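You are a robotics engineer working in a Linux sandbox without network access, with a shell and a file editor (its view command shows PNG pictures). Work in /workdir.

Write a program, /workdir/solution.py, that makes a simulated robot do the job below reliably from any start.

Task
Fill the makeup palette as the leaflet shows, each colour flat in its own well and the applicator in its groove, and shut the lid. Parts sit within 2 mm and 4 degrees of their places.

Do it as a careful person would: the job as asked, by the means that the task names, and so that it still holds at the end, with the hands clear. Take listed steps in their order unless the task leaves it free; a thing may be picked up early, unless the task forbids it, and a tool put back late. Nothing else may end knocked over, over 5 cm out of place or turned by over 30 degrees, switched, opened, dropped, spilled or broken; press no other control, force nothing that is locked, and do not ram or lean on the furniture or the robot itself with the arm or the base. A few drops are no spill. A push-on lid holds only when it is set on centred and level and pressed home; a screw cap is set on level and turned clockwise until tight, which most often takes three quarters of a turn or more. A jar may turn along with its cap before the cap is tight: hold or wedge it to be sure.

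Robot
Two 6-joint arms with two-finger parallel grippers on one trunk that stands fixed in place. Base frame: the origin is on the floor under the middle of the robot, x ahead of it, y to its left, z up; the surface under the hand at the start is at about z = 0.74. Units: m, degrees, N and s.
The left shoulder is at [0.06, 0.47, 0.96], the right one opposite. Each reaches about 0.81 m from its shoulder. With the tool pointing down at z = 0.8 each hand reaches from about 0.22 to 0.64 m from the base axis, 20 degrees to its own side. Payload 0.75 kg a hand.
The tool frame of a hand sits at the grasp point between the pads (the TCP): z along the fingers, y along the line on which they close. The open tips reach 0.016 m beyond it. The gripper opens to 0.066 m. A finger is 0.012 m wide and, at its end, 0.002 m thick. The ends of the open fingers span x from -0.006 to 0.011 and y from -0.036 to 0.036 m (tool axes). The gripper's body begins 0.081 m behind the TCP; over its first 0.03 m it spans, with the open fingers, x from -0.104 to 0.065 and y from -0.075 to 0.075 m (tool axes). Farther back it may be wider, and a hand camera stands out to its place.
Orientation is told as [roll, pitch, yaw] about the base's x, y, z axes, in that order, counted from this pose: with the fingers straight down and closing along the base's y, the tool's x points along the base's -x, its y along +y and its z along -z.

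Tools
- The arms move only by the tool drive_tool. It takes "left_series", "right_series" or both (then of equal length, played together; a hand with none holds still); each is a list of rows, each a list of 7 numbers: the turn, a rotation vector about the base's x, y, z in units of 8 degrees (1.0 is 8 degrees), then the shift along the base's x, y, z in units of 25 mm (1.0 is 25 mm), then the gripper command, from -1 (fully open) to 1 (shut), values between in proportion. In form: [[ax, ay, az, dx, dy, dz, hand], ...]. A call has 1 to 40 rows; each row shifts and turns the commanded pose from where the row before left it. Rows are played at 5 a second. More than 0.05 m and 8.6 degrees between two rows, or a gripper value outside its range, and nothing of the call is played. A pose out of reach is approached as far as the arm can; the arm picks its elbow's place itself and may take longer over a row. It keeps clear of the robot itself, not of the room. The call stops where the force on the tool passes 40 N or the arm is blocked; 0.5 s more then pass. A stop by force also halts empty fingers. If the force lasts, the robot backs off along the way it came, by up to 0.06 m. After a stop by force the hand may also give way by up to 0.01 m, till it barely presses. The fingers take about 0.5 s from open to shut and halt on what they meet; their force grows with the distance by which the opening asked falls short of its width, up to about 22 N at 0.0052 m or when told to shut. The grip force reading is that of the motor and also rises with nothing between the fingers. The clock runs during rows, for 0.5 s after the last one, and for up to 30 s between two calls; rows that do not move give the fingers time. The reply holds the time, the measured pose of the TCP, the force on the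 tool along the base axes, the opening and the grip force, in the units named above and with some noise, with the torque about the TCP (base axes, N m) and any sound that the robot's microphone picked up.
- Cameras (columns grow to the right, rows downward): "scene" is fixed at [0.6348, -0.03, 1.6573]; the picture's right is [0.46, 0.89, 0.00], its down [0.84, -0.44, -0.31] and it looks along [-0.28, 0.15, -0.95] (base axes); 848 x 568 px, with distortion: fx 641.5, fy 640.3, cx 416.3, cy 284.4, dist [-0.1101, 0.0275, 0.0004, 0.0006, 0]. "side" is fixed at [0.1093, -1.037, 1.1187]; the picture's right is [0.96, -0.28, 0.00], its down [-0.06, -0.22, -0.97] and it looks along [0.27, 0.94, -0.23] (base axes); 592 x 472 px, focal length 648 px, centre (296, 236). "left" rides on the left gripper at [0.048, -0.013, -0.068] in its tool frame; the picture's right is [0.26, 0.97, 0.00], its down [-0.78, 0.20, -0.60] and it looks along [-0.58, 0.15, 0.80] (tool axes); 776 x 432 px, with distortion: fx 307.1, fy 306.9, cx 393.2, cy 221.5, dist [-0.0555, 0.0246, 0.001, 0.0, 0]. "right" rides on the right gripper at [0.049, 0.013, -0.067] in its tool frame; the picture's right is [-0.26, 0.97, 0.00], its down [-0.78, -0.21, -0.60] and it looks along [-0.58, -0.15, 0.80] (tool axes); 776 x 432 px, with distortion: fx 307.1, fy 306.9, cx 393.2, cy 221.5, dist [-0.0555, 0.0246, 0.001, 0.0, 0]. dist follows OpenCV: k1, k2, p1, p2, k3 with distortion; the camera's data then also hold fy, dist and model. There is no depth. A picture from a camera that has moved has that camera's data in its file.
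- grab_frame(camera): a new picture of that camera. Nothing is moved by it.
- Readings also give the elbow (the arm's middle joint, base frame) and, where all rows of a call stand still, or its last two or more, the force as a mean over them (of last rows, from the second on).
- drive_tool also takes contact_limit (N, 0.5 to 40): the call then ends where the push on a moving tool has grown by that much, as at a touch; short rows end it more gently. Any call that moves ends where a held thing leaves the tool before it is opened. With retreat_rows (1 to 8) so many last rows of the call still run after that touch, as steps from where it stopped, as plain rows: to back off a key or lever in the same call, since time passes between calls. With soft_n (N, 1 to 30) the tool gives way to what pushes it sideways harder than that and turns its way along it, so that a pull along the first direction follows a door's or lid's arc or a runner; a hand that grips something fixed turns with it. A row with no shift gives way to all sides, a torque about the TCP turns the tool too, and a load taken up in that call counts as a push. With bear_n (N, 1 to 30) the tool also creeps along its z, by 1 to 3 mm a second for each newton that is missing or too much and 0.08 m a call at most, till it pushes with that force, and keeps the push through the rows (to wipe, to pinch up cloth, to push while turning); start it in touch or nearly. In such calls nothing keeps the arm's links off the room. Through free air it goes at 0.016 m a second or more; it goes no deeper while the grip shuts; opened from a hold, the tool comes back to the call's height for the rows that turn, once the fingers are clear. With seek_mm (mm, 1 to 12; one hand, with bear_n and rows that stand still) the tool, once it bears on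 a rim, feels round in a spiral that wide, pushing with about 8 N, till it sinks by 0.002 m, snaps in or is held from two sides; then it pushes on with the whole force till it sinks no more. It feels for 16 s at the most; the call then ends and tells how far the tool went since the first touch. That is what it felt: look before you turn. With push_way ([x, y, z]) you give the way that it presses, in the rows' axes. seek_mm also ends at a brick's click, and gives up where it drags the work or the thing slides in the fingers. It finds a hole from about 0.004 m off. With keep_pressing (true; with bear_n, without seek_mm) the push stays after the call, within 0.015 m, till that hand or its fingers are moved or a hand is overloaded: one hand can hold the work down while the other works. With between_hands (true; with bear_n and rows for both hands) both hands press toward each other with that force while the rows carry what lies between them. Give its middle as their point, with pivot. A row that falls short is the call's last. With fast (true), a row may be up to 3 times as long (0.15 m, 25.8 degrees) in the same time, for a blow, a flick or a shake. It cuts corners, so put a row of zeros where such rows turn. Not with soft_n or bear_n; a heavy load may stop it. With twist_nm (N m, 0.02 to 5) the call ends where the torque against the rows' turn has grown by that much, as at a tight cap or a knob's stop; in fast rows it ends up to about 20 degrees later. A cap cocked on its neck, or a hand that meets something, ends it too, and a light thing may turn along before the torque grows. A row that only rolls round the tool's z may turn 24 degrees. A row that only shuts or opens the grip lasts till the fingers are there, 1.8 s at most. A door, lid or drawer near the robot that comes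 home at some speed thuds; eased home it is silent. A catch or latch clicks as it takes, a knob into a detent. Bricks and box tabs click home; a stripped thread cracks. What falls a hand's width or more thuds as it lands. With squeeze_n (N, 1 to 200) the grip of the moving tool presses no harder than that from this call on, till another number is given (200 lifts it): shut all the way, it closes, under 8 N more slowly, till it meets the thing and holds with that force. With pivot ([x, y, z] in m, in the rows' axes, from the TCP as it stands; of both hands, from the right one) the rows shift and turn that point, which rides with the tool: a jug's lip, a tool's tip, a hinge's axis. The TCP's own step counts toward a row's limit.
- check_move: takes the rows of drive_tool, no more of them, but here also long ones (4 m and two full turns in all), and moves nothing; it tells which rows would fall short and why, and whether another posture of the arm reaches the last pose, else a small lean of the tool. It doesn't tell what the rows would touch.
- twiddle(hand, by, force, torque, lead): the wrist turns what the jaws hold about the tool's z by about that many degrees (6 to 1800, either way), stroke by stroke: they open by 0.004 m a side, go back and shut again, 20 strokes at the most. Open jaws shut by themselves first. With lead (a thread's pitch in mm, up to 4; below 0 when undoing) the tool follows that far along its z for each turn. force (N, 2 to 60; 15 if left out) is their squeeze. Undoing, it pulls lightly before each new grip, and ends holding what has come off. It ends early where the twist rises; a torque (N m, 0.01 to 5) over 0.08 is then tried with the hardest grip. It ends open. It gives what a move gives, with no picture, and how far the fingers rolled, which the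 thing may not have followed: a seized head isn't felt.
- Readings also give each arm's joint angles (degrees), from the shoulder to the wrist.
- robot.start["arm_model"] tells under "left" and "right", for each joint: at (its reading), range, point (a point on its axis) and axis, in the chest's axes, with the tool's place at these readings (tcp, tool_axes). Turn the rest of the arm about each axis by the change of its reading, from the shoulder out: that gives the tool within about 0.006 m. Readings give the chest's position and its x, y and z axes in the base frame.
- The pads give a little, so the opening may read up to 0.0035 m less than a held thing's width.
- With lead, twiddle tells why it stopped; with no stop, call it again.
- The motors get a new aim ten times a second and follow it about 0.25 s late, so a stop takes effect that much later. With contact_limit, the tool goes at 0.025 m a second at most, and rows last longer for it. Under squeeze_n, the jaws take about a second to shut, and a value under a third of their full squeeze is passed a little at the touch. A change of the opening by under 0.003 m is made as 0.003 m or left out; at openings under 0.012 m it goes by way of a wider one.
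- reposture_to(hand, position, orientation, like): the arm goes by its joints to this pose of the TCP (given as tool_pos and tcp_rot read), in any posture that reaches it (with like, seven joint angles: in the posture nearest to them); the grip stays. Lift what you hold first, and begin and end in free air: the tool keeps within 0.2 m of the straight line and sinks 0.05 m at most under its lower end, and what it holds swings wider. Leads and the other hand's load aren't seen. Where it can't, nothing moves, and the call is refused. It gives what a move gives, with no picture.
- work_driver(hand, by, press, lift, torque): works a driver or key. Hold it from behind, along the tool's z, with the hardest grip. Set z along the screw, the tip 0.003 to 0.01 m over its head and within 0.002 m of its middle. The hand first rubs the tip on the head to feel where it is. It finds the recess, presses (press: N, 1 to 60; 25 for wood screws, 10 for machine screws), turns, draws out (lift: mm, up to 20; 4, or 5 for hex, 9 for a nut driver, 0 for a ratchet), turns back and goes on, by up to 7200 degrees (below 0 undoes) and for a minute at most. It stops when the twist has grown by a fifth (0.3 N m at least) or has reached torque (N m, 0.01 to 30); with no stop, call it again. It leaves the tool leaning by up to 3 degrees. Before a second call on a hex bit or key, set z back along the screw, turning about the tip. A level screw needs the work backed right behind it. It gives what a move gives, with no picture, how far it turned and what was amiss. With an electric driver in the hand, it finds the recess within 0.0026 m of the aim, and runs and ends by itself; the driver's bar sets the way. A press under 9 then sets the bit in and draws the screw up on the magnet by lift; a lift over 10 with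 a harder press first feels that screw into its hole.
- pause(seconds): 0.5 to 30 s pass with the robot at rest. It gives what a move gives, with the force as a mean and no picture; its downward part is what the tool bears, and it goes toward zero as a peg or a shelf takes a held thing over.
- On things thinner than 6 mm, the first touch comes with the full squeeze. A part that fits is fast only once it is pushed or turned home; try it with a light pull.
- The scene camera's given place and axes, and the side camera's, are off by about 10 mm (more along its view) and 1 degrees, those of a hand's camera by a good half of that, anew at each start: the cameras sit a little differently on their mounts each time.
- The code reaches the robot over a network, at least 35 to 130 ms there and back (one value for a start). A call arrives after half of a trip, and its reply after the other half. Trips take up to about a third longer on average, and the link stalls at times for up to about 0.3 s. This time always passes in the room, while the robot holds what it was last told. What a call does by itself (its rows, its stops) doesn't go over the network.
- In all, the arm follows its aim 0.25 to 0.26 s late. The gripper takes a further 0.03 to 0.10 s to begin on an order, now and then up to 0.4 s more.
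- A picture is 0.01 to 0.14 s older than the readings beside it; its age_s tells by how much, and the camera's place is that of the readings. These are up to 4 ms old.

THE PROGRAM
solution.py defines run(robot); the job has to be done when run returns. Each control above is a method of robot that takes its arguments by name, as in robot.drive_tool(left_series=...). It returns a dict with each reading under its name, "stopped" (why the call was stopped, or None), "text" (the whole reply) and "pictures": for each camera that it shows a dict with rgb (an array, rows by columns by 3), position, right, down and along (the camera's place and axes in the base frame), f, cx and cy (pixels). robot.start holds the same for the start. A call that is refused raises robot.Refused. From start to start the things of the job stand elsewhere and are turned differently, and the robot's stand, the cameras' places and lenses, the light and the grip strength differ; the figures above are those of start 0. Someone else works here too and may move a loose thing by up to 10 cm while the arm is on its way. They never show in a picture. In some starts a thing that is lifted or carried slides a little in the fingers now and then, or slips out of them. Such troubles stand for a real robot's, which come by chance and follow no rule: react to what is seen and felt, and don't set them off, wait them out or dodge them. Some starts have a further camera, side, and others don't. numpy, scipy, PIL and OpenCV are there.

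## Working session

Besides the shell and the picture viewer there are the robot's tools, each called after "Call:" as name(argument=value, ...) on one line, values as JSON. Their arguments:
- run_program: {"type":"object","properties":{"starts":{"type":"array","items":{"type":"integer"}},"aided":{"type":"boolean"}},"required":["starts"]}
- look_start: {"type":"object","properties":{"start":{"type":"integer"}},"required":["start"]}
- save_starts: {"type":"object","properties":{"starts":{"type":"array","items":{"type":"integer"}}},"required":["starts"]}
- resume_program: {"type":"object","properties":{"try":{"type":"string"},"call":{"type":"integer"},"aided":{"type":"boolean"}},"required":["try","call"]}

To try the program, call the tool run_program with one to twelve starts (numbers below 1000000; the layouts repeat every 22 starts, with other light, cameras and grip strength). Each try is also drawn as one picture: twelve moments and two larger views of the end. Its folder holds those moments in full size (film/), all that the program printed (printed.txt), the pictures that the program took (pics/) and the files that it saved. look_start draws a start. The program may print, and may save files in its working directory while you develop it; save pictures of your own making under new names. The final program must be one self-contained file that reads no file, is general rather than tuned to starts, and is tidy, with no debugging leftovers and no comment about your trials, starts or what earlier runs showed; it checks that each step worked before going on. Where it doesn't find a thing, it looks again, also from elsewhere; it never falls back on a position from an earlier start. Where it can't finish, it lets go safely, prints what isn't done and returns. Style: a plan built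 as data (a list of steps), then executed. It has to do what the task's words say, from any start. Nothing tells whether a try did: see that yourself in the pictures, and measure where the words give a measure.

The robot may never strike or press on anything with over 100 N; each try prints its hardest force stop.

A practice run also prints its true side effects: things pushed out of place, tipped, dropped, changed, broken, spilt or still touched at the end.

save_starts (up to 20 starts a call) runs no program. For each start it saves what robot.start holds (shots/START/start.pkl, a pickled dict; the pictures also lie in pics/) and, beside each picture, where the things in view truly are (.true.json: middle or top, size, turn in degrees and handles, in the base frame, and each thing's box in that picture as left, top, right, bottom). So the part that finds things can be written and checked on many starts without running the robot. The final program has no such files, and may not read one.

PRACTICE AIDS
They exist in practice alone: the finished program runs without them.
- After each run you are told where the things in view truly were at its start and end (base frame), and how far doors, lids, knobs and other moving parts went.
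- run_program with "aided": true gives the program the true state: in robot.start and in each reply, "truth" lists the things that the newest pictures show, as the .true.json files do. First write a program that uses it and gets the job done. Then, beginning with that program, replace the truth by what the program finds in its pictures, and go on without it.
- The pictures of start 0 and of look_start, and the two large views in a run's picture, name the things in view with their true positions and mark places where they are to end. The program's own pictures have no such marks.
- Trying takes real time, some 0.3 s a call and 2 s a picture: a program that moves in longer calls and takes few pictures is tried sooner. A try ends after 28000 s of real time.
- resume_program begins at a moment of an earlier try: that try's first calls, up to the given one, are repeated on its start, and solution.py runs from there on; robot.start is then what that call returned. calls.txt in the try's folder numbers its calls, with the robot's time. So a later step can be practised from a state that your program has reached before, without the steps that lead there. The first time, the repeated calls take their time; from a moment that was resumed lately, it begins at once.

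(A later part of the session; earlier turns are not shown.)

Call:
run_program(starts=[44,46,50,52,55,56,58,60,61,65,59,63], aided=true)

```text
start 44: the program ran to its end; ended at 990 s after 578 calls; force stops 0; side effects: none; picture: runs/025_start44/film.png
truly, at the start (base frame, m): makeup palette middle [0.458, -0.006, 0.748], turned -91.0 degrees; white eyeshadow pan middle [0.465, 0.16, 0.76], turned -90.0 degrees; yellow eyeshadow pan middle [0.41, 0.16, 0.76], turned -90.0 degrees; orange eyeshadow pan middle [0.52, 0.215, 0.76], turned -90.0 degrees; red eyeshadow pan middle [0.41, 0.27, 0.76], turned -90.0 degrees; purple eyeshadow pan middle [0.52, 0.16, 0.76], turned -90.0 degrees; blue eyeshadow pan middle [0.465, 0.27, 0.76], turned -90.0 degrees; green eyeshadow pan middle [0.41, 0.215, 0.76], turned -90.0 degrees; brown eyeshadow pan middle [0.52, 0.27, 0.76], turned -90.0 degrees; black eyeshadow pan middle [0.465, 0.215, 0.76], turned -90.0 degrees; highlighter pan middle [0.465, -0.17, 0.76], turned -87.0 degrees; blusher pan middle [0.41, -0.17, 0.76], turned -87.0 degrees; bronzer pan middle [0.52, -0.17, 0.76], turned -87.0 degrees; applicator middle [0.465, -0.235, 0.76], turned 0.0 degrees; eyeshadow board middle [0.465, 0.215, 0.748], turned -90.0 degrees; palette lid middle [0.563, -0.008, 0.82], turned to 112.8 degrees (shut 0.0, open 115.0)
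truly, at the end (base frame, m): makeup palette middle [0.461, -0.013, 0.748], turned -90.0 degrees; white eyeshadow pan middle [0.502, 0.056, 0.753], turned -110.0 degrees; yellow eyeshadow pan middle [0.502, 0.019, 0.753], turned -111.0 degrees; orange eyeshadow pan middle [0.502, -0.016, 0.753], turned -128.0 degrees; red eyeshadow pan middle [0.467, 0.056, 0.753], turned -130.0 degrees; purple eyeshadow pan middle [0.467, 0.02, 0.753], turned -115.0 degrees; blue eyeshadow pan middle [0.467, -0.016, 0.753], turned -134.0 degrees; green eyeshadow pan middle [0.431, 0.056, 0.753], turned -115.0 degrees; brown eyeshadow pan middle [0.431, 0.02, 0.753], turned -131.0 degrees; black eyeshadow pan middle [0.431, -0.017, 0.753], turned -130.0 degrees; highlighter pan middle [0.503, -0.071, 0.753], turned -90.0 degrees; blusher pan middle [0.467, -0.07, 0.753], turned -90.0 degrees; bronzer pan middle [0.43, -0.07, 0.753], turned -89.0 degrees; applicator middle [0.402, -0.012, 0.753], turned -90.0 degrees; blue towel middle [0.326, -0.736, 0.745], its own corners [[0.321, -0.791, 0.748], [0.191, -0.905, 0.743], [0.433, -0.907, 0.743], [0.479, -0.609, 0.743]], 72% lying open; eyeshadow board middle [0.465, 0.215, 0.748], turned -90.0 degrees
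truly, parts that move: palette lid turns from 0 (shut) to 115 (open) degrees: 112.8 at the start, -0 to 115 on the way, -0 at the end
The palette is filled and shut.
calls 579 cpu 39.6

start 46: the program ran to its end; ended at 1052 s after 633 calls; force stops 0; side effects: none; picture: runs/025_start46/film.png
truly, at the start (base frame, m): makeup palette middle [0.456, 0.009, 0.748], turned -97.0 degrees; white eyeshadow pan middle [0.465, 0.16, 0.76], turned -90.0 degrees; yellow eyeshadow pan middle [0.41, 0.16, 0.76], turned -90.0 degrees; orange eyeshadow pan middle [0.52, 0.215, 0.76], turned -90.0 degrees; red eyeshadow pan middle [0.41, 0.27, 0.76], turned -90.0 degrees; purple eyeshadow pan middle [0.52, 0.16, 0.76], turned -90.0 degrees; blue eyeshadow pan middle [0.465, 0.27, 0.76], turned -90.0 degrees; green eyeshadow pan middle [0.41, 0.215, 0.76], turned -90.0 degrees; brown eyeshadow pan middle [0.52, 0.27, 0.76], turned -90.0 degrees; black eyeshadow pan middle [0.465, 0.215, 0.76], turned -90.0 degrees; highlighter pan middle [0.465, -0.17, 0.76], turned -87.0 degrees; blusher pan middle [0.41, -0.17, 0.76], turned -87.0 degrees; bronzer pan middle [0.52, -0.17, 0.76], turned -87.0 degrees; applicator middle [0.465, -0.235, 0.76], turned 0.0 degrees; eyeshadow board middle [0.465, 0.215, 0.748], turned -90.0 degrees; palette leaflet middle [0.689, 0.26, 0.873], turned -95.0 degrees
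truly, at the end (base frame, m): makeup palette middle [0.462, 0.011, 0.748], turned -97.0 degrees; white eyeshadow pan middle [0.511, 0.074, 0.753], turned -107.0 degrees; yellow eyeshadow pan middle [0.507, 0.038, 0.753], turned -107.0 degrees; orange eyeshadow pan middle [0.502, 0.002, 0.753], turned -127.0 degrees; red eyeshadow pan middle [0.475, 0.078, 0.753], turned -122.0 degrees; purple eyeshadow pan middle [0.471, 0.042, 0.753], turned -111.0 degrees; blue eyeshadow pan middle [0.467, 0.006, 0.753], turned -140.0 degrees; green eyeshadow pan middle [0.439, 0.082, 0.753], turned -113.0 degrees; brown eyeshadow pan middle [0.435, 0.046, 0.753], turned -137.0 degrees; black eyeshadow pan middle [0.431, 0.01, 0.753], turned -125.0 degrees; highlighter pan middle [0.496, -0.052, 0.753], turned -97.0 degrees; blusher pan middle [0.461, -0.047, 0.753], turned -96.0 degrees; bronzer pan middle [0.425, -0.043, 0.753], turned -96.0 degrees; applicator middle [0.403, 0.018, 0.753], turned -96.0 degrees; blue towel middle [0.326, -0.736, 0.745], its own corners [[0.321, -0.791, 0.748], [0.191, -0.905, 0.743], [0.433, -0.907, 0.743], [0.479, -0.609, 0.743]], 72% lying open; eyeshadow board middle [0.465, 0.215, 0.748], turned -90.0 degrees
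truly, parts that move: palette lid turns from 0 (shut) to 115 (open) degrees: 112.8 at the start, -0 to 115 on the way, -0 at the end
The palette is filled and shut.
calls 634 cpu 47.3

start 50: the program ran to its end; ended at 1301 s after 710 calls; force stops 0; side effects: none; picture: runs/025_start50/film.png
truly, at the start (base frame, m): makeup palette middle [0.464, -0.099, 0.748], turned -97.0 degrees; white eyeshadow pan middle [0.481, 0.059, 0.76], turned -91.0 degrees; yellow eyeshadow pan middle [0.426, 0.061, 0.76], turned -91.0 degrees; orange eyeshadow pan middle [0.538, 0.113, 0.76], turned -91.0 degrees; red eyeshadow pan middle [0.429, 0.171, 0.76], turned -91.0 degrees; purple eyeshadow pan middle [0.536, 0.058, 0.76], turned -91.0 degrees; blue eyeshadow pan middle [0.484, 0.169, 0.76], turned -91.0 degrees; green eyeshadow pan middle [0.428, 0.116, 0.76], turned -91.0 degrees; brown eyeshadow pan middle [0.539, 0.168, 0.76], turned -91.0 degrees; black eyeshadow pan middle [0.483, 0.114, 0.76], turned -91.0 degrees; highlighter pan middle [0.471, -0.271, 0.76], turned -85.0 degrees; blusher pan middle [0.416, -0.273, 0.76], turned -85.0 degrees; bronzer pan middle [0.526, -0.269, 0.76], turned -85.0 degrees; applicator middle [0.473, -0.336, 0.76], turned 2.0 degrees; palette lid middle [0.569, -0.112, 0.82], turned to 112.8 degrees (shut 0.0, open 115.0); blusher board middle [0.472, -0.296, 0.748], turned -88.0 degrees
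truly, at the end (base frame, m): makeup palette middle [0.467, -0.095, 0.748], turned -96.0 degrees; white eyeshadow pan middle [0.516, -0.031, 0.753], turned -89.0 degrees; yellow eyeshadow pan middle [0.512, -0.067, 0.753], turned -122.0 degrees; orange eyeshadow pan middle [0.509, -0.103, 0.753], turned -62.0 degrees; red eyeshadow pan middle [0.481, -0.028, 0.753], turned -118.0 degrees; purple eyeshadow pan middle [0.477, -0.063, 0.753], turned -120.0 degrees; blue eyeshadow pan middle [0.473, -0.099, 0.753], turned -139.0 degrees; green eyeshadow pan middle [0.444, -0.023, 0.753], turned -125.0 degrees; brown eyeshadow pan middle [0.44, -0.059, 0.753], turned -129.0 degrees; black eyeshadow pan middle [0.437, -0.096, 0.753], turned -129.0 degrees; highlighter pan middle [0.503, -0.157, 0.753], turned -96.0 degrees; blusher pan middle [0.467, -0.153, 0.753], turned -95.0 degrees; bronzer pan middle [0.431, -0.149, 0.753], turned -95.0 degrees; applicator middle [0.409, -0.089, 0.753], turned 85.0 degrees; blusher board middle [0.472, -0.296, 0.748], turned -88.0 degrees; heater plug middle [0.604, -0.36, 0.748], turned 90.0 degrees
truly, parts that move: palette lid turns from 0 (shut) to 115 (open) degrees: 112.8 at the start, -0 to 115 on the way, -0 at the end
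put the white in its place: the white doesn't lie flat in its well
The palette is filled and shut.
calls 711 cpu 67.6

start 52: the program ran to its end; ended at 1013 s after 597 calls; force stops 0; side effects: none; picture: runs/025_start52/film.png
truly, at the start (base frame, m): makeup palette middle [0.505, 0.042, 0.748], turned -97.0 degrees; white eyeshadow pan middle [0.515, 0.21, 0.76], turned -90.0 degrees; yellow eyeshadow pan middle [0.46, 0.21, 0.76], turned -90.0 degrees; orange eyeshadow pan middle [0.57, 0.265, 0.76], turned -90.0 degrees; red eyeshadow pan middle [0.46, 0.32, 0.76], turned -90.0 degrees; purple eyeshadow pan middle [0.57, 0.21, 0.76], turned -90.0 degrees; blue eyeshadow pan middle [0.515, 0.32, 0.76], turned -90.0 degrees; green eyeshadow pan middle [0.46, 0.265, 0.76], turned -90.0 degrees; brown eyeshadow pan middle [0.57, 0.32, 0.76], turned -90.0 degrees; black eyeshadow pan middle [0.515, 0.265, 0.76], turned -90.0 degrees; highlighter pan middle [0.515, -0.12, 0.76], turned -87.0 degrees; blusher pan middle [0.46, -0.12, 0.76], turned -87.0 degrees; bronzer pan middle [0.57, -0.12, 0.76], turned -87.0 degrees; applicator middle [0.515, -0.185, 0.76], turned 0.0 degrees; blusher board middle [0.515, -0.145, 0.748], turned -90.0 degrees; palette lid middle [0.609, 0.028, 0.82], turned to 112.8 degrees (shut 0.0, open 115.0)
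truly, at the end (base frame, m): makeup palette middle [0.513, 0.04, 0.748], turned -98.0 degrees; white eyeshadow pan middle [0.564, 0.102, 0.753], turned -106.0 degrees; yellow eyeshadow pan middle [0.559, 0.066, 0.753], turned -125.0 degrees; orange eyeshadow pan middle [0.554, 0.03, 0.753], turned -119.0 degrees; red eyeshadow pan middle [0.528, 0.107, 0.753], turned -127.0 degrees; purple eyeshadow pan middle [0.523, 0.071, 0.753], turned -112.0 degrees; blue eyeshadow pan middle [0.518, 0.035, 0.753], turned -146.0 degrees; green eyeshadow pan middle [0.492, 0.111, 0.753], turned -118.0 degrees; brown eyeshadow pan middle [0.487, 0.076, 0.753], turned -136.0 degrees; black eyeshadow pan middle [0.483, 0.04, 0.753], turned -129.0 degrees; highlighter pan middle [0.547, -0.024, 0.753], turned -98.0 degrees; blusher pan middle [0.511, -0.018, 0.753], turned -98.0 degrees; bronzer pan middle [0.476, -0.013, 0.753], turned -98.0 degrees; applicator middle [0.455, 0.048, 0.753], turned 82.0 degrees; blue towel middle [0.376, -0.686, 0.745], its own corners [[0.371, -0.741, 0.748], [0.241, -0.855, 0.743], [0.483, -0.857, 0.743], [0.529, -0.559, 0.743]], 72% lying open; eyeshadow board middle [0.515, 0.265, 0.748], turned -90.0 degrees
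truly, parts that move: palette lid turns from 0 (shut) to 115 (open) degrees: 112.8 at the start, -0 to 115 on the way, -0 at the end
put the white in its place: the white doesn't lie flat in its well
The palette is filled and shut.
calls 598 cpu 39.9

start 55: the program ran to its end; ended at 1359 s after 772 calls; force stops 0; side effects: none; picture: runs/025_start55/film.png
truly, at the start (base frame, m): makeup palette middle [0.511, -0.005, 0.748], turned -96.0 degrees; white eyeshadow pan middle [0.515, 0.16, 0.76], turned -90.0 degrees; yellow eyeshadow pan middle [0.46, 0.16, 0.76], turned -90.0 degrees; orange eyeshadow pan middle [0.57, 0.215, 0.76], turned -90.0 degrees; red eyeshadow pan middle [0.46, 0.27, 0.76], turned -90.0 degrees; purple eyeshadow pan middle [0.57, 0.16, 0.76], turned -90.0 degrees; blue eyeshadow pan middle [0.515, 0.27, 0.76], turned -90.0 degrees; green eyeshadow pan middle [0.46, 0.215, 0.76], turned -90.0 degrees; brown eyeshadow pan middle [0.57, 0.27, 0.76], turned -90.0 degrees; black eyeshadow pan middle [0.515, 0.215, 0.76], turned -90.0 degrees; highlighter pan middle [0.515, -0.17, 0.76], turned -87.0 degrees; blusher pan middle [0.46, -0.17, 0.76], turned -87.0 degrees; bronzer pan middle [0.57, -0.17, 0.76], turned -87.0 degrees; applicator middle [0.515, -0.235, 0.76], turned 0.0 degrees; eyeshadow board middle [0.515, 0.215, 0.748], turned -90.0 degrees; palette lid middle [0.615, -0.017, 0.82], turned to 112.8 degrees (shut 0.0, open 115.0)
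truly, at the end (base frame, m): makeup palette middle [0.514, -0.008, 0.748], turned -96.0 degrees; white eyeshadow pan middle [0.562, 0.056, 0.753], turned -106.0 degrees; yellow eyeshadow pan middle [0.558, 0.02, 0.753], turned -116.0 degrees; orange eyeshadow pan middle [0.555, -0.016, 0.753], turned -131.0 degrees; red eyeshadow pan middle [0.526, 0.059, 0.753], turned -125.0 degrees; purple eyeshadow pan middle [0.523, 0.024, 0.753], turned -107.0 degrees; blue eyeshadow pan middle [0.519, -0.012, 0.753], turned -140.0 degrees; green eyeshadow pan middle [0.491, 0.063, 0.753], turned -107.0 degrees; brown eyeshadow pan middle [0.487, 0.027, 0.753], turned -134.0 degrees; black eyeshadow pan middle [0.484, -0.009, 0.753], turned -128.0 degrees; highlighter pan middle [0.549, -0.07, 0.753], turned -96.0 degrees; blusher pan middle [0.514, -0.067, 0.753], turned -96.0 degrees; bronzer pan middle [0.478, -0.063, 0.753], turned -95.0 degrees; applicator middle [0.455, -0.003, 0.753], turned -95.0 degrees; blue towel middle [0.376, -0.736, 0.745], its own corners [[0.371, -0.791, 0.748], [0.241, -0.905, 0.743], [0.483, -0.907, 0.743], [0.529, -0.609, 0.743]], 72% lying open; eyeshadow board middle [0.515, 0.215, 0.748], turned -90.0 degrees
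truly, parts that move: palette lid turns from 0 (shut) to 115 (open) degrees: 112.8 at the start, -0 to 115 on the way, -0 at the end
put the applicator in its place: the applicator doesn't lie flat in its well
put the applicator in its place: the applicator is not where it was
put the applicator in its place: the applicator is nowhere to be seen
The palette is filled and shut.
calls 773 cpu 71.2

start 56: the program ran to its end; ended at 1173 s after 682 calls; force stops 0; side effects: none; picture: runs/025_start56/film.png
truly, at the start (base frame, m): makeup palette middle [0.463, 0.033, 0.748], turned -89.0 degrees; white eyeshadow pan middle [0.472, 0.209, 0.76], turned -96.0 degrees; yellow eyeshadow pan middle [0.417, 0.215, 0.76], turned -96.0 degrees; orange eyeshadow pan middle [0.532, 0.258, 0.76], turned -96.0 degrees; red eyeshadow pan middle [0.429, 0.325, 0.76], turned -96.0 degrees; purple eyeshadow pan middle [0.526, 0.204, 0.76], turned -96.0 degrees; blue eyeshadow pan middle [0.483, 0.319, 0.76], turned -96.0 degrees; green eyeshadow pan middle [0.423, 0.27, 0.76], turned -96.0 degrees; brown eyeshadow pan middle [0.538, 0.313, 0.76], turned -96.0 degrees; black eyeshadow pan middle [0.478, 0.264, 0.76], turned -96.0 degrees; highlighter pan middle [0.465, -0.12, 0.76], turned -87.0 degrees; blusher pan middle [0.41, -0.12, 0.76], turned -87.0 degrees; bronzer pan middle [0.52, -0.12, 0.76], turned -87.0 degrees; applicator middle [0.465, -0.185, 0.76], turned 0.0 degrees; eyeshadow board middle [0.478, 0.264, 0.748], turned -96.0 degrees; palette lid middle [0.568, 0.034, 0.82], turned to 112.8 degrees (shut 0.0, open 115.0)
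truly, at the end (base frame, m): makeup palette middle [0.467, 0.031, 0.748], turned -90.0 degrees; white eyeshadow pan middle [0.508, 0.099, 0.753], turned -116.0 degrees; yellow eyeshadow pan middle [0.509, 0.063, 0.753], turned -127.0 degrees; orange eyeshadow pan middle [0.509, 0.028, 0.753], turned -137.0 degrees; red eyeshadow pan middle [0.472, 0.099, 0.753], turned -136.0 degrees; purple eyeshadow pan middle [0.472, 0.063, 0.753], turned -118.0 degrees; blue eyeshadow pan middle [0.473, 0.027, 0.753], turned -152.0 degrees; green eyeshadow pan middle [0.436, 0.099, 0.753], turned -125.0 degrees; brown eyeshadow pan middle [0.436, 0.063, 0.753], turned -151.0 degrees; black eyeshadow pan middle [0.436, 0.026, 0.753], turned -136.0 degrees; highlighter pan middle [0.509, -0.027, 0.753], turned -89.0 degrees; blusher pan middle [0.473, -0.027, 0.753], turned -90.0 degrees; bronzer pan middle [0.437, -0.028, 0.753], turned -90.0 degrees; applicator middle [0.408, 0.031, 0.753], turned -89.0 degrees; blue towel middle [0.326, -0.686, 0.745], its own corners [[0.321, -0.741, 0.748], [0.191, -0.855, 0.743], [0.433, -0.857, 0.743], [0.479, -0.559, 0.743]], 72% lying open; eyeshadow board middle [0.478, 0.264, 0.748], turned -96.0 degrees
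truly, parts that move: palette lid turns from 0 (shut) to 115 (open) degrees: 112.8 at the start, -0 to 115 on the way, -0 at the end
The palette is filled and shut.
calls 683 cpu 56.3

start 58: the program ran to its end; ended at 1104 s after 624 calls; force stops 0; side effects: none; picture: runs/025_start58/film.png
truly, at the start (base frame, m): makeup palette middle [0.513, -0.009, 0.748], turned -94.0 degrees; white eyeshadow pan middle [0.54, 0.161, 0.76], turned -90.0 degrees; yellow eyeshadow pan middle [0.485, 0.161, 0.76], turned -90.0 degrees; orange eyeshadow pan middle [0.595, 0.215, 0.76], turned -90.0 degrees; red eyeshadow pan middle [0.485, 0.271, 0.76], turned -90.0 degrees; purple eyeshadow pan middle [0.595, 0.16, 0.76], turned -90.0 degrees; blue eyeshadow pan middle [0.54, 0.271, 0.76], turned -90.0 degrees; green eyeshadow pan middle [0.485, 0.216, 0.76], turned -90.0 degrees; brown eyeshadow pan middle [0.595, 0.27, 0.76], turned -90.0 degrees; black eyeshadow pan middle [0.54, 0.216, 0.76], turned -90.0 degrees; highlighter pan middle [0.515, -0.17, 0.76], turned -87.0 degrees; blusher pan middle [0.46, -0.17, 0.76], turned -87.0 degrees; bronzer pan middle [0.57, -0.17, 0.76], turned -87.0 degrees; applicator middle [0.515, -0.235, 0.76], turned 0.0 degrees; eyeshadow board middle [0.54, 0.216, 0.748], turned -90.0 degrees; blusher board middle [0.515, -0.195, 0.748], turned -90.0 degrees
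truly, at the end (base frame, m): makeup palette middle [0.518, -0.01, 0.748], turned -93.0 degrees; white eyeshadow pan middle [0.563, 0.056, 0.753], turned -113.0 degrees; yellow eyeshadow pan middle [0.561, 0.02, 0.753], turned -121.0 degrees; orange eyeshadow pan middle [0.56, -0.017, 0.753], turned -123.0 degrees; red eyeshadow pan middle [0.528, 0.058, 0.753], turned -129.0 degrees; purple eyeshadow pan middle [0.526, 0.021, 0.753], turned -105.0 degrees; blue eyeshadow pan middle [0.524, -0.014, 0.753], turned -138.0 degrees; green eyeshadow pan middle [0.492, 0.06, 0.753], turned -115.0 degrees; brown eyeshadow pan middle [0.49, 0.023, 0.753], turned -124.0 degrees; black eyeshadow pan middle [0.488, -0.012, 0.753], turned -128.0 degrees; highlighter pan middle [0.556, -0.071, 0.753], turned -93.0 degrees; blusher pan middle [0.521, -0.068, 0.753], turned -94.0 degrees; bronzer pan middle [0.485, -0.067, 0.753], turned -93.0 degrees; applicator middle [0.459, -0.006, 0.753], turned -94.0 degrees; blue towel middle [0.376, -0.736, 0.745], its own corners [[0.371, -0.791, 0.748], [0.241, -0.905, 0.743], [0.483, -0.907, 0.743], [0.529, -0.609, 0.743]], 72% lying open
truly, parts that move: palette lid turns from 0 (shut) to 115 (open) degrees: 112.8 at the start, -0 to 115 on the way, -0 at the end
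The palette is filled and shut.
calls 625 cpu 42.1

start 60: the program ran to its end; ended at 1614 s after 909 calls; force stops 0; side effects: none; picture: runs/025_start60/film.png
truly, at the start (base frame, m): makeup palette middle [0.449, -0.112, 0.748], turned -93.0 degrees; white eyeshadow pan middle [0.467, 0.061, 0.76], turned -88.0 degrees; yellow eyeshadow pan middle [0.413, 0.059, 0.76], turned -88.0 degrees; orange eyeshadow pan middle [0.52, 0.118, 0.76], turned -88.0 degrees; red eyeshadow pan middle [0.408, 0.169, 0.76], turned -88.0 degrees; purple eyeshadow pan middle [0.522, 0.063, 0.76], turned -88.0 degrees; blue eyeshadow pan middle [0.463, 0.171, 0.76], turned -88.0 degrees; green eyeshadow pan middle [0.41, 0.114, 0.76], turned -88.0 degrees; brown eyeshadow pan middle [0.518, 0.173, 0.76], turned -88.0 degrees; black eyeshadow pan middle [0.465, 0.116, 0.76], turned -88.0 degrees; highlighter pan middle [0.465, -0.27, 0.76], turned -87.0 degrees; blusher pan middle [0.41, -0.27, 0.76], turned -87.0 degrees; bronzer pan middle [0.52, -0.27, 0.76], turned -87.0 degrees; applicator middle [0.465, -0.335, 0.76], turned 0.0 degrees; palette lid middle [0.553, -0.118, 0.82], turned to 112.8 degrees (shut 0.0, open 115.0); blusher board middle [0.465, -0.295, 0.748], turned -90.0 degrees
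truly, at the end (base frame, m): makeup palette middle [0.453, -0.107, 0.748], turned -93.0 degrees; white eyeshadow pan middle [0.498, -0.042, 0.753], turned -84.0 degrees; yellow eyeshadow pan middle [0.496, -0.077, 0.753], turned -131.0 degrees; orange eyeshadow pan middle [0.494, -0.114, 0.753], turned -41.0 degrees; red eyeshadow pan middle [0.462, -0.04, 0.753], turned -110.0 degrees; purple eyeshadow pan middle [0.461, -0.076, 0.753], turned -110.0 degrees; blue eyeshadow pan middle [0.459, -0.111, 0.753], turned -147.0 degrees; green eyeshadow pan middle [0.426, -0.038, 0.753], turned -109.0 degrees; brown eyeshadow pan middle [0.424, -0.074, 0.753], turned -91.0 degrees; black eyeshadow pan middle [0.423, -0.11, 0.753], turned -84.0 degrees; highlighter pan middle [0.493, -0.168, 0.753], turned -93.0 degrees; blusher pan middle [0.456, -0.165, 0.753], turned -92.0 degrees; bronzer pan middle [0.42, -0.164, 0.753], turned -93.0 degrees; applicator middle [0.394, -0.105, 0.753], turned 88.0 degrees; blusher board middle [0.465, -0.295, 0.748], turned -90.0 degrees; heater plug middle [0.604, -0.36, 0.748], turned 90.0 degrees
truly, parts that move: palette lid turns from 0 (shut) to 115 (open) degrees: 112.8 at the start, -0 to 115 on the way, -0 at the end
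put the white in its place: the white doesn't lie flat in its well
put the yellow in its place: the fingers don't get round the yellow
put the green in its place: the green doesn't lie flat in its well
put the black in its place: the black doesn't lie flat in its well
The palette is filled and shut.
calls 910 cpu 95.4

start 61: the program ran to its end; ended at 1414 s after 791 calls; force stops 0; side effects: none; picture: runs/025_start61/film.png
truly, at the start (base frame, m): makeup palette middle [0.439, -0.1, 0.748], turned -104.0 degrees; white eyeshadow pan middle [0.465, 0.06, 0.76], turned -90.0 degrees; yellow eyeshadow pan middle [0.41, 0.06, 0.76], turned -90.0 degrees; orange eyeshadow pan middle [0.52, 0.115, 0.76], turned -90.0 degrees; red eyeshadow pan middle [0.41, 0.17, 0.76], turned -90.0 degrees; purple eyeshadow pan middle [0.52, 0.06, 0.76], turned -90.0 degrees; blue eyeshadow pan middle [0.465, 0.17, 0.76], turned -90.0 degrees; green eyeshadow pan middle [0.41, 0.115, 0.76], turned -90.0 degrees; brown eyeshadow pan middle [0.52, 0.17, 0.76], turned -90.0 degrees; black eyeshadow pan middle [0.465, 0.115, 0.76], turned -90.0 degrees; highlighter pan middle [0.465, -0.27, 0.76], turned -87.0 degrees; blusher pan middle [0.41, -0.27, 0.76], turned -87.0 degrees; bronzer pan middle [0.52, -0.27, 0.76], turned -87.0 degrees; applicator middle [0.465, -0.335, 0.76], turned 0.0 degrees; palette lid middle [0.541, -0.125, 0.82], turned to 112.8 degrees (shut 0.0, open 115.0); blusher board middle [0.465, -0.295, 0.748], turned -90.0 degrees
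truly, at the end (base frame, m): makeup palette middle [0.44, -0.101, 0.748], turned -103.0 degrees; white eyeshadow pan middle [0.495, -0.044, 0.753], turned -132.0 degrees; yellow eyeshadow pan middle [0.487, -0.08, 0.753], turned -124.0 degrees; orange eyeshadow pan middle [0.479, -0.115, 0.753], turned -55.0 degrees; red eyeshadow pan middle [0.461, -0.036, 0.753], turned -126.0 degrees; purple eyeshadow pan middle [0.452, -0.071, 0.753], turned -115.0 degrees; blue eyeshadow pan middle [0.445, -0.106, 0.753], turned -130.0 degrees; green eyeshadow pan middle [0.426, -0.028, 0.753], turned -106.0 degrees; brown eyeshadow pan middle [0.418, -0.063, 0.753], turned -126.0 degrees; black eyeshadow pan middle [0.41, -0.099, 0.753], turned -139.0 degrees; highlighter pan middle [0.467, -0.167, 0.753], turned -102.0 degrees; blusher pan middle [0.432, -0.16, 0.753], turned -102.0 degrees; bronzer pan middle [0.398, -0.151, 0.753], turned -102.0 degrees; applicator middle [0.383, -0.088, 0.753], turned 77.0 degrees; blusher board middle [0.465, -0.295, 0.748], turned -90.0 degrees
truly, parts that move: palette lid turns from 0 (shut) to 115 (open) degrees: 112.8 at the start, -0 to 115 on the way, -0 at the end
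put the purple in its place: the purple doesn't lie flat in its well
put the bronzer in its place: the right arm was stopped: stopped in row 12 (right hand): the held thing left the tool; the commanded pose is now the measured one
The palette is filled and shut.
calls 792 cpu 78.1

start 65: the program ran to its end; ended at 1224 s after 721 calls; force stops 0; side effects: none; picture: runs/025_start65/film.png
truly, at the start (base frame, m): makeup palette middle [0.443, -0.038, 0.748], turned -94.0 degrees; white eyeshadow pan middle [0.465, 0.11, 0.76], turned -90.0 degrees; yellow eyeshadow pan middle [0.41, 0.11, 0.76], turned -90.0 degrees; orange eyeshadow pan middle [0.52, 0.165, 0.76], turned -90.0 degrees; red eyeshadow pan middle [0.41, 0.22, 0.76], turned -90.0 degrees; purple eyeshadow pan middle [0.52, 0.11, 0.76], turned -90.0 degrees; blue eyeshadow pan middle [0.465, 0.22, 0.76], turned -90.0 degrees; green eyeshadow pan middle [0.41, 0.165, 0.76], turned -90.0 degrees; brown eyeshadow pan middle [0.52, 0.22, 0.76], turned -90.0 degrees; black eyeshadow pan middle [0.465, 0.165, 0.76], turned -90.0 degrees; highlighter pan middle [0.465, -0.22, 0.76], turned -87.0 degrees; blusher pan middle [0.41, -0.22, 0.76], turned -87.0 degrees; bronzer pan middle [0.52, -0.22, 0.76], turned -87.0 degrees; applicator middle [0.465, -0.285, 0.76], turned 0.0 degrees; palette lid middle [0.548, -0.046, 0.82], turned to 112.8 degrees (shut 0.0, open 115.0); blusher board middle [0.465, -0.245, 0.748], turned -90.0 degrees
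truly, at the end (base frame, m): makeup palette middle [0.447, -0.04, 0.748], turned -94.0 degrees; white eyeshadow pan middle [0.492, 0.025, 0.753], turned -112.0 degrees; yellow eyeshadow pan middle [0.49, -0.011, 0.753], turned -115.0 degrees; orange eyeshadow pan middle [0.489, -0.047, 0.753], turned -130.0 degrees; red eyeshadow pan middle [0.457, 0.027, 0.753], turned -124.0 degrees; purple eyeshadow pan middle [0.454, -0.009, 0.753], turned -104.0 degrees; blue eyeshadow pan middle [0.452, -0.044, 0.753], turned -135.0 degrees; green eyeshadow pan middle [0.421, 0.029, 0.753], turned -104.0 degrees; brown eyeshadow pan middle [0.419, -0.007, 0.753], turned -123.0 degrees; black eyeshadow pan middle [0.416, -0.043, 0.753], turned -124.0 degrees; highlighter pan middle [0.485, -0.101, 0.753], turned -94.0 degrees; blusher pan middle [0.449, -0.098, 0.753], turned -94.0 degrees; bronzer pan middle [0.413, -0.096, 0.753], turned -94.0 degrees; applicator middle [0.388, -0.037, 0.753], turned -94.0 degrees; blusher board middle [0.465, -0.245, 0.748], turned -90.0 degrees; blue towel middle [0.326, -0.786, 0.745], its own corners [[0.32, -0.841, 0.748], [0.191, -0.955, 0.743], [0.433, -0.957, 0.743], [0.479, -0.659, 0.743]], 72% lying open
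truly, parts that move: palette lid turns from 0 (shut) to 115 (open) degrees: 112.8 at the start, -0 to 115 on the way, -0 at the end
put the white in its place: the white doesn't lie as it seemed to
put the applicator in its place: the applicator doesn't lie flat in its well
The palette is filled and shut.
calls 722 cpu 58.0

start 59: the program ran to its end; ended at 1438 s after 770 calls; force stops 0; side effects: none; picture: runs/025_start59/film.png
truly, at the start (base frame, m): makeup palette middle [0.536, 0.007, 0.748], turned 79.0 degrees; white eyeshadow pan middle [0.515, 0.16, 0.76], turned -90.0 degrees; yellow eyeshadow pan middle [0.46, 0.16, 0.76], turned -90.0 degrees; orange eyeshadow pan middle [0.57, 0.215, 0.76], turned -90.0 degrees; red eyeshadow pan middle [0.46, 0.27, 0.76], turned -90.0 degrees; purple eyeshadow pan middle [0.57, 0.16, 0.76], turned -90.0 degrees; blue eyeshadow pan middle [0.515, 0.27, 0.76], turned -90.0 degrees; green eyeshadow pan middle [0.46, 0.215, 0.76], turned -90.0 degrees; brown eyeshadow pan middle [0.57, 0.27, 0.76], turned -90.0 degrees; black eyeshadow pan middle [0.515, 0.215, 0.76], turned -90.0 degrees; highlighter pan middle [0.525, -0.164, 0.76], turned -85.0 degrees; blusher pan middle [0.47, -0.166, 0.76], turned -85.0 degrees; bronzer pan middle [0.58, -0.162, 0.76], turned -85.0 degrees; applicator middle [0.527, -0.229, 0.76], turned 2.0 degrees; palette lid middle [0.432, 0.027, 0.82], turned to 113.5 degrees (shut 0.0, open 115.0); blusher board middle [0.525, -0.189, 0.748], turned -88.0 degrees
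truly, at the end (base frame, m): makeup palette middle [0.421, 0.005, 0.748], turned 82.0 degrees; white eyeshadow pan middle [0.37, -0.057, 0.753], turned -108.0 degrees; yellow eyeshadow pan middle [0.375, -0.021, 0.753], turned -138.0 degrees; orange eyeshadow pan middle [0.38, 0.014, 0.753], turned -161.0 degrees; red eyeshadow pan middle [0.406, -0.062, 0.753], turned -78.0 degrees; purple eyeshadow pan middle [0.411, -0.027, 0.753], turned -128.0 degrees; blue eyeshadow pan middle [0.415, 0.009, 0.753], turned -132.0 degrees; green eyeshadow pan middle [0.441, -0.067, 0.753], turned -97.0 degrees; brown eyeshadow pan middle [0.446, -0.031, 0.753], turned -108.0 degrees; black eyeshadow pan middle [0.452, 0.005, 0.753], turned -108.0 degrees; highlighter pan middle [0.525, -0.164, 0.76], turned -85.0 degrees; blusher pan middle [0.422, 0.063, 0.753], turned -98.0 degrees; bronzer pan middle [0.459, 0.058, 0.753], turned -97.0 degrees; applicator middle [0.479, -0.004, 0.753], turned -97.0 degrees; blue towel middle [0.376, -0.736, 0.745], its own corners [[0.37, -0.791, 0.748], [0.241, -0.905, 0.743], [0.483, -0.907, 0.743], [0.529, -0.609, 0.743]], 72% lying open; eyeshadow board middle [0.515, 0.215, 0.748], turned -90.0 degrees
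truly, parts that move: palette lid turns from 0 (shut) to 115 (open) degrees: 113.5 at the start, 113.5 to 115 on the way, 115 at the end
put the yellow in its place: the fingers don't get round the yellow
put the highlighter in its place: no hand can bring the highlighter to its well
put the highlighter in its place: no hand can bring the highlighter to its well
put the highlighter in its place: no hand can bring the highlighter to its well
put the highlighter in its place: no hand can bring the highlighter to its well
put the highlighter in its place: no hand can bring the highlighter to its well
put the highlighter in its place: no hand can bring the highlighter to its well
put the highlighter in its place: no hand can bring the highlighter to its well
put the highlighter in its place: no hand can bring the highlighter to its well
put the blusher in its place: the blusher doesn't lie flat in its well
check that every part lies in its place: no hand can bring the highlighter to its well
check that every part lies in its place: no hand can bring the highlighter to its well
check that every part lies in its place: no hand can bring the highlighter to its well
check that every part lies in its place: no hand can bring the highlighter to its well
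check that every part lies in its place: no hand can bring the highlighter to its well
check that every part lies in its place: no hand can bring the highlighter to its well
check that every part lies in its place: no hand can bring the highlighter to its well
check that every part lies in its place: no hand can bring the highlighter to its well
Not done: the highlighter is not in its place; the lid is not shut
calls 771 cpu 221.0

start 63: the program ran to its end; ended at 1314 s after 785 calls; force stops 0; side effects: none; picture: runs/025_start63/film.png
truly, at the start (base frame, m): makeup palette middle [0.499, 0.045, 0.748], turned -85.0 degrees; white eyeshadow pan middle [0.526, 0.203, 0.76], turned -94.0 degrees; yellow eyeshadow pan middle [0.471, 0.208, 0.76], turned -94.0 degrees; orange eyeshadow pan middle [0.585, 0.254, 0.76], turned -94.0 degrees; red eyeshadow pan middle [0.48, 0.317, 0.76], turned -94.0 degrees; purple eyeshadow pan middle [0.581, 0.199, 0.76], turned -94.0 degrees; blue eyeshadow pan middle [0.534, 0.313, 0.76], turned -94.0 degrees; green eyeshadow pan middle [0.475, 0.262, 0.76], turned -94.0 degrees; brown eyeshadow pan middle [0.589, 0.309, 0.76], turned -94.0 degrees; black eyeshadow pan middle [0.53, 0.258, 0.76], turned -94.0 degrees; highlighter pan middle [0.527, -0.113, 0.76], turned -89.0 degrees; blusher pan middle [0.472, -0.112, 0.76], turned -89.0 degrees; bronzer pan middle [0.582, -0.115, 0.76], turned -89.0 degrees; applicator middle [0.525, -0.178, 0.76], turned -2.0 degrees; eyeshadow board middle [0.53, 0.258, 0.748], turned -94.0 degrees; palette lid middle [0.604, 0.054, 0.82], turned to 112.8 degrees (shut 0.0, open 115.0)
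truly, at the end (base frame, m): makeup palette middle [0.503, 0.043, 0.748], turned -85.0 degrees; white eyeshadow pan middle [0.538, 0.115, 0.753], turned -110.0 degrees; yellow eyeshadow pan middle [0.541, 0.078, 0.753], turned -122.0 degrees; orange eyeshadow pan middle [0.545, 0.043, 0.753], turned -120.0 degrees; red eyeshadow pan middle [0.503, 0.111, 0.753], turned -131.0 degrees; purple eyeshadow pan middle [0.506, 0.075, 0.753], turned -110.0 degrees; blue eyeshadow pan middle [0.509, 0.04, 0.753], turned -107.0 degrees; green eyeshadow pan middle [0.467, 0.108, 0.753], turned -121.0 degrees; brown eyeshadow pan middle [0.471, 0.072, 0.753], turned -138.0 degrees; black eyeshadow pan middle [0.474, 0.036, 0.753], turned -101.0 degrees; highlighter pan middle [0.549, -0.012, 0.753], turned -86.0 degrees; blusher pan middle [0.513, -0.014, 0.753], turned -85.0 degrees; bronzer pan middle [0.478, -0.017, 0.753], turned -85.0 degrees; applicator middle [0.445, 0.038, 0.753], turned 95.0 degrees; blue towel middle [0.376, -0.686, 0.745], its own corners [[0.371, -0.741, 0.748], [0.241, -0.855, 0.743], [0.483, -0.857, 0.743], [0.529, -0.559, 0.743]], 72% lying open; eyeshadow board middle [0.53, 0.258, 0.748], turned -94.0 degrees
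truly, parts that move: palette lid turns from 0 (shut) to 115 (open) degrees: 112.8 at the start, -0 to 115 on the way, -0 at the end
put the purple in its place: the purple doesn't lie flat in its well
put the green in its place: the green doesn't lie flat in its well
The palette is filled and shut.
calls 786 cpu 70.9
```

```bash
cd /workdir; cat dev/ins.py; python3 dev/ins.py 025; python3 dev/ins.py 024; for s in 50 52 55 60 61 65 59 63; do echo == $s; grep -n "MISHAP" runs/025_start$s/debug.txt | grep -v "no hand can" | cut -c1-150; done
```

```text
"""insertion errors in heading coordinates"""
import re,sys,glob,numpy as np
np.set_printoptions(suppress=True,precision=2,linewidth=200)
def nums(s): return np.array([float(x) for x in re.findall(r'-?\d+\.?\d*(?:e-?\d+)?',s)])
def rz(a): a=np.radians(a); return np.array([[np.cos(a),-np.sin(a)],[np.sin(a),np.cos(a)]])
rows=[];fails=[]
for run in sorted(sum((glob.glob(f'/workdir/runs/{p}*') for p in sys.argv[1:]),[])):
    L=open(run+'/debug.txt').read().split('\n'); g=None; mine=[]
    for i,l in enumerate(L):
        m=re.match(r'\[\d+\] grasp (\w+) (\w+) \[(.*?)\] \[(.*?)\]',l)
        if m: g=(m[1],m[2],nums(m[4])); fresh=False
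        m=re.match(r'\[\d+\] pressed: free (\S+) at \[(.*?)\]',l)
        if m and 'TRUTH' in L[i+1]:
            est=nums(m[2]); t=nums(re.search(r'\[([^\]]*)\] tilt',L[i+1])[1]); py=float(L[i+1].split()[-1]); tb=rz(py)@t[:2]
            if not fresh: mine.append([*(rz(-g[2][2])@(tb-est[:2])),t[2]-8-est[2],g[2][0],g[2][1],g[1]=='right',*(rz(-g[2][2])@est[:2])])
            fresh=True
        m=re.match(r'\[\d+\] lie (\w+) (\S+) (\d+) \[(.*?)\] highest (\S+)',l)
        if m and g and fresh and m[1]==g[0]:
            fresh=False
            if float(m[5])>2.3: fails.append((run[-11:],g[0],g[1],g[2],(rz(py-g[2][2])@nums(m[4])[:2]).round(1),m[5],np.round(mine[-1][6:],1)))
    mine=np.array(mine); rows.append(mine)
    print(run[-11:],len(mine),*[f'{a} {np.median(mine[mine[:,5]==k][:,:3],0)} sd {mine[mine[:,5]==k][:,:3].std(0)}' for k,a in enumerate('LR') if (mine[:,5]==k).any()])
A=np.vstack(rows); print(len(A),A[:,:3].mean(0),A[:,:3].std(0),'est',A[:,6:].mean(0),A[:,6:].std(0))
for top in (0,1):
    for tilt in (10,18,26,34,40):
        k=(A[:,3]==top)&(A[:,4]==tilt)
        if k.any(): print(top,tilt,k.sum(),A[k,:3].mean(0),A[k,:3].std(0))
for f in fails: print(*f)
025_start44 13 L [-0.34  0.17  0.45] sd [0.59 0.67 0.49] R [0.49 0.01 0.19] sd [0.69 0.61 0.45]
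025_start46 13 L [-0.11  0.05  0.68] sd [0.38 0.57 0.8 ] R [-0.08  0.05  0.15] sd [0.64 0.33 0.43]
025_start50 14 L [-0.26  0.38  0.65] sd [0.36 0.35 0.31] R [-0.23 -0.03  0.71] sd [0.42 0.45 0.81]
025_start52 13 L [-0.41  0.02  0.34] sd [0.62 0.69 0.31] R [0.67 0.12 0.22] sd [0.85 0.39 0.66]
025_start55 14 L [-0.19  0.03  0.46] sd [0.37 0.4  0.44] R [0.33 0.25 0.38] sd [4.43 3.41 0.43]
025_start56 13 L [-0.21 -0.04  0.28] sd [0.48 0.34 0.72] R [-0.64  0.01  0.66] sd [0.4  0.36 0.53]
025_start58 13 L [-0.45 -0.03  0.26] sd [0.63 0.46 0.47] R [-0.15 -0.65  0.43] sd [0.6  0.34 0.44]
025_start59 13 L [0.3  0.38 0.47] sd [0.58 0.44 0.53] R [ 0.15 -0.38  0.13] sd [4.61 0.48 0.44]
025_start60 16 L [-0.31  0.42  0.39] sd [0.49 0.4  0.68] R [-0.29 -0.58  0.6 ] sd [0.54 0.49 0.65]
025_start61 14 L [-0.31  0.07  0.45] sd [0.51 0.3  0.34] R [ 0.08  0.05 -0.13] sd [0.64 0.41 0.57]
025_start63 15 L [ 0.11 -0.3   0.59] sd [0.59 0.43 0.58] R [ 0.24 -0.01 -0.06] sd [0.71 0.68 0.3 ]
025_start65 14 L [0.11 0.15 0.52] sd [0.51 0.69 0.8 ] R [-0.13  0.61  0.24] sd [0.43 0.53 0.37]
165 [-0.18 -0.02  0.46] [1.29 0.85 0.61] est [ 0.13 -0.11] [0.65 0.59]
1 10 1 [-0.81  0.4   0.15] [0. 0. 0.]
1 18 8 [ 1.37 -1.24  0.42] [3.76 2.69 0.64]
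1 26 105 [-0.27  0.02  0.47] [1.07 0.55 0.63]
1 34 43 [-0.27  0.02  0.54] [0.61 0.6  0.55]
1 40 8 [0.06 0.35 0.1 ] [0.75 0.44 0.45]
025_start50 white right [ 1. 34. -7.] [ 0.7 -2. ] 5.9 [0.  0.9]
025_start52 white left [ 1. 26. -7.] [0.2 0.1] 2.5 [ 0.9 -0.4]
025_start55 applicator right [ 1. 18. 84.] [6.6 0.5] 5.6 [ 3.9 -2.4]
025_start59 blusher right [ 1. 26. 83.] [-6.7  0.2] 6.8 [ 1.1 -0.4]
025_start60 white right [ 1. 34. -4.] [ 0.5 -2.8] 7.0 [-1. -0.]
025_start60 green left [  1.  26. -34.] [ 0.8 -0.3] 4.0 [0.6 0.3]
025_start60 black left [  1.  34. -74.] [ 0.4 -0. ] 3.7 [1.8 0.8]
025_start61 purple left [  1.  34. -43.] [0.8 0.2] 3.9 [ 0.9 -0.7]
025_start63 purple left [  1.  26. -75.] [-0.1  0. ] 3.3 [0.  0.4]
025_start63 green left [  1.  26. -85.] [0.3 0.1] 3.9 [0.3 0.6]
025_start65 applicator right [ 1. 34. 87.] [3.6 0.1] 3.8 [ 0.9 -0.7]
024_start23 21 L [ 0.17 -0.41  0.76] sd [0.63 0.4  0.57] R [ 0.79 -0.16  0.58] sd [0.61 0.56 0.56]
024_start25 15 L [-0.34 -0.37 -0.4 ] sd [0.51 0.4  0.49] R [0.05 0.69 0.41] sd [0.48 0.51 0.84]
024_start26 13 L [0.52 1.35 1.08] sd [0. 0. 0.] R [-0.21 -0.24  0.47] sd [0.59 0.58 0.58]
024_start27 13 L [-0.37 -0.49  0.49] sd [0.41 0.4  0.48] R [ 0.67 -0.38  0.5 ] sd [0.92 0.13 0.85]
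024_start29 13 L [-0.36 -0.84  0.34] sd [0.19 0.45 0.35] R [-0.38 -0.05  0.19] sd [0.6  0.68 0.31]
024_start31 13 L [-0.03  0.59  0.02] sd [0.48 0.4  0.42] R [-0.19  0.66  0.04] sd [0.47 0.22 0.49]
024_start32 13 L [-0.76  0.01  0.51] sd [0.27 0.51 0.41] R [-1.3   0.45  0.09] sd [0.24 0.5  0.47]
024_start35 14 L [-0.29 -0.36  0.25] sd [0.68 0.57 0.32] R [-0.51 -0.27  0.57] sd [0.4  0.43 0.68]
024_start37 13 L [-0.57  0.59  0.22] sd [0.7  0.64 0.77] R [0.8  0.64 0.09] sd [0.63 0.08 0.36]
024_start40 14 L [-0.38  0.53  0.01] sd [0.21 0.26 0.01] R [0.83 0.09 0.45] sd [0.38 0.38 0.69]
024_start41 15 L [-0.37  0.16  0.25] sd [0.64 0.52 0.63] R [ 0.97 -0.14 -0.34] sd [0.65 0.14 0.61]
024_start42 15 L [-0.62 -0.7   0.29] sd [0.37 0.65 0.47] R [-0.94  0.52  0.08] sd [0.74 0.75 0.35]
172 [-0.12  0.02  0.34] [0.76 0.67 0.61] est [0.32 0.05] [0.79 0.68]
1 10 1 [-2.01  2.02  0.18] [0. 0. 0.]
1 18 9 [-0.11  0.27  0.49] [0.86 0.6  0.26]
1 26 84 [-0.02  0.05  0.36] [0.71 0.64 0.62]
1 34 50 [-0.14 -0.09  0.26] [0.78 0.62 0.63]
1 40 28 [-0.35 -0.04  0.38] [0.72 0.72 0.64]
024_start23 yellow right [ 1. 34.  8.] [ 1.  -0.1] 4.7 [1.3 0.6]
024_start23 yellow right [ 1. 34.  8.] [1.2 0. ] 5.3 [0.4 0.4]
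024_start23 yellow right [ 1. 34.  8.] [ 1. -0.] 4.8 [1.  0.6]
024_start23 orange right [ 1. 26.  8.] [1.8 0.1] 5.9 [0.6 0. ]
024_start23 brown left [  1.  34. -42.] [1.7 2.1] 6.9 [ 2.8 -0.6]
024_start23 brown right [ 1. 26.  9.] [0.1 0.1] 2.6 [-0.1  0.4]
024_start23 applicator right [ 1. 18. 99.] [ 0.9 -0.5] 6.2 [ 0.6 -0.3]
024_start23 applicator right [ 1. 26. 99.] [ 0.1 -0.5] 5.4 [ 1.1 -0.4]
024_start25 blue left [  1.  40. -36.] [0.5 4.2] 8.0 [0.1 0.3]
024_start25 applicator right [ 1. 18. 85.] [4.9 0.1] 5.6 [ 1.  -0.2]
024_start35 green left [  1.  26. -18.] [0.1 0.1] 3.4 [ 1.1 -0. ]
024_start41 purple left [  1.  26. -26.] [0.5 0.2] 4.3 [ 1.3 -0.4]
024_start41 brown left [  1.  26. -15.] [0.8 1.1] 5.1 [ 1.1 -0.9]
024_start42 yellow right [ 1. 34. -1.] [-0. -0.] 3.3 [1.7 0.6]
024_start42 green left [  1.  34. -81.] [0.4 0.3] 5.0 [1.7 0.7]
== 50
128:[73] MISHAP Mishap("the white doesn't lie flat in its well")
== 52
155:[97] MISHAP Mishap("the white doesn't lie flat in its well")
== 55
858:[632] MISHAP Mishap("the applicator doesn't lie flat in its well")
881:[646] MISHAP Mishap('the applicator is not where it was')
910:[669] MISHAP Mishap('the applicator is nowhere to be seen')
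== 60
147:[81] MISHAP Mishap("the white doesn't lie flat in its well")
271:[180] MISHAP Mishap("the fingers don't get round the yellow")
657:[482] MISHAP Mishap("the green doesn't lie flat in its well")
871:[650] MISHAP Mishap("the black doesn't lie flat in its well")
== 61
416:[304] MISHAP Mishap("the purple doesn't lie flat in its well")
877:[654] MISHAP Mishap('the right arm was stopped: stopped in row 12 (right hand): the held thing left the tool; the commanded pose is now the measur
== 65
80:[38] MISHAP Mishap("the white doesn't lie as it seemed to")
846:[622] MISHAP Mishap("the applicator doesn't lie flat in its well")
== 59
228:[152] MISHAP Mishap("the fingers don't get round the yellow")
804:[564] MISHAP Mishap("the blusher doesn't lie flat in its well")
== 63
352:[244] MISHAP Mishap("the purple doesn't lie flat in its well")
572:[415] MISHAP Mishap("the green doesn't lie flat in its well")
```

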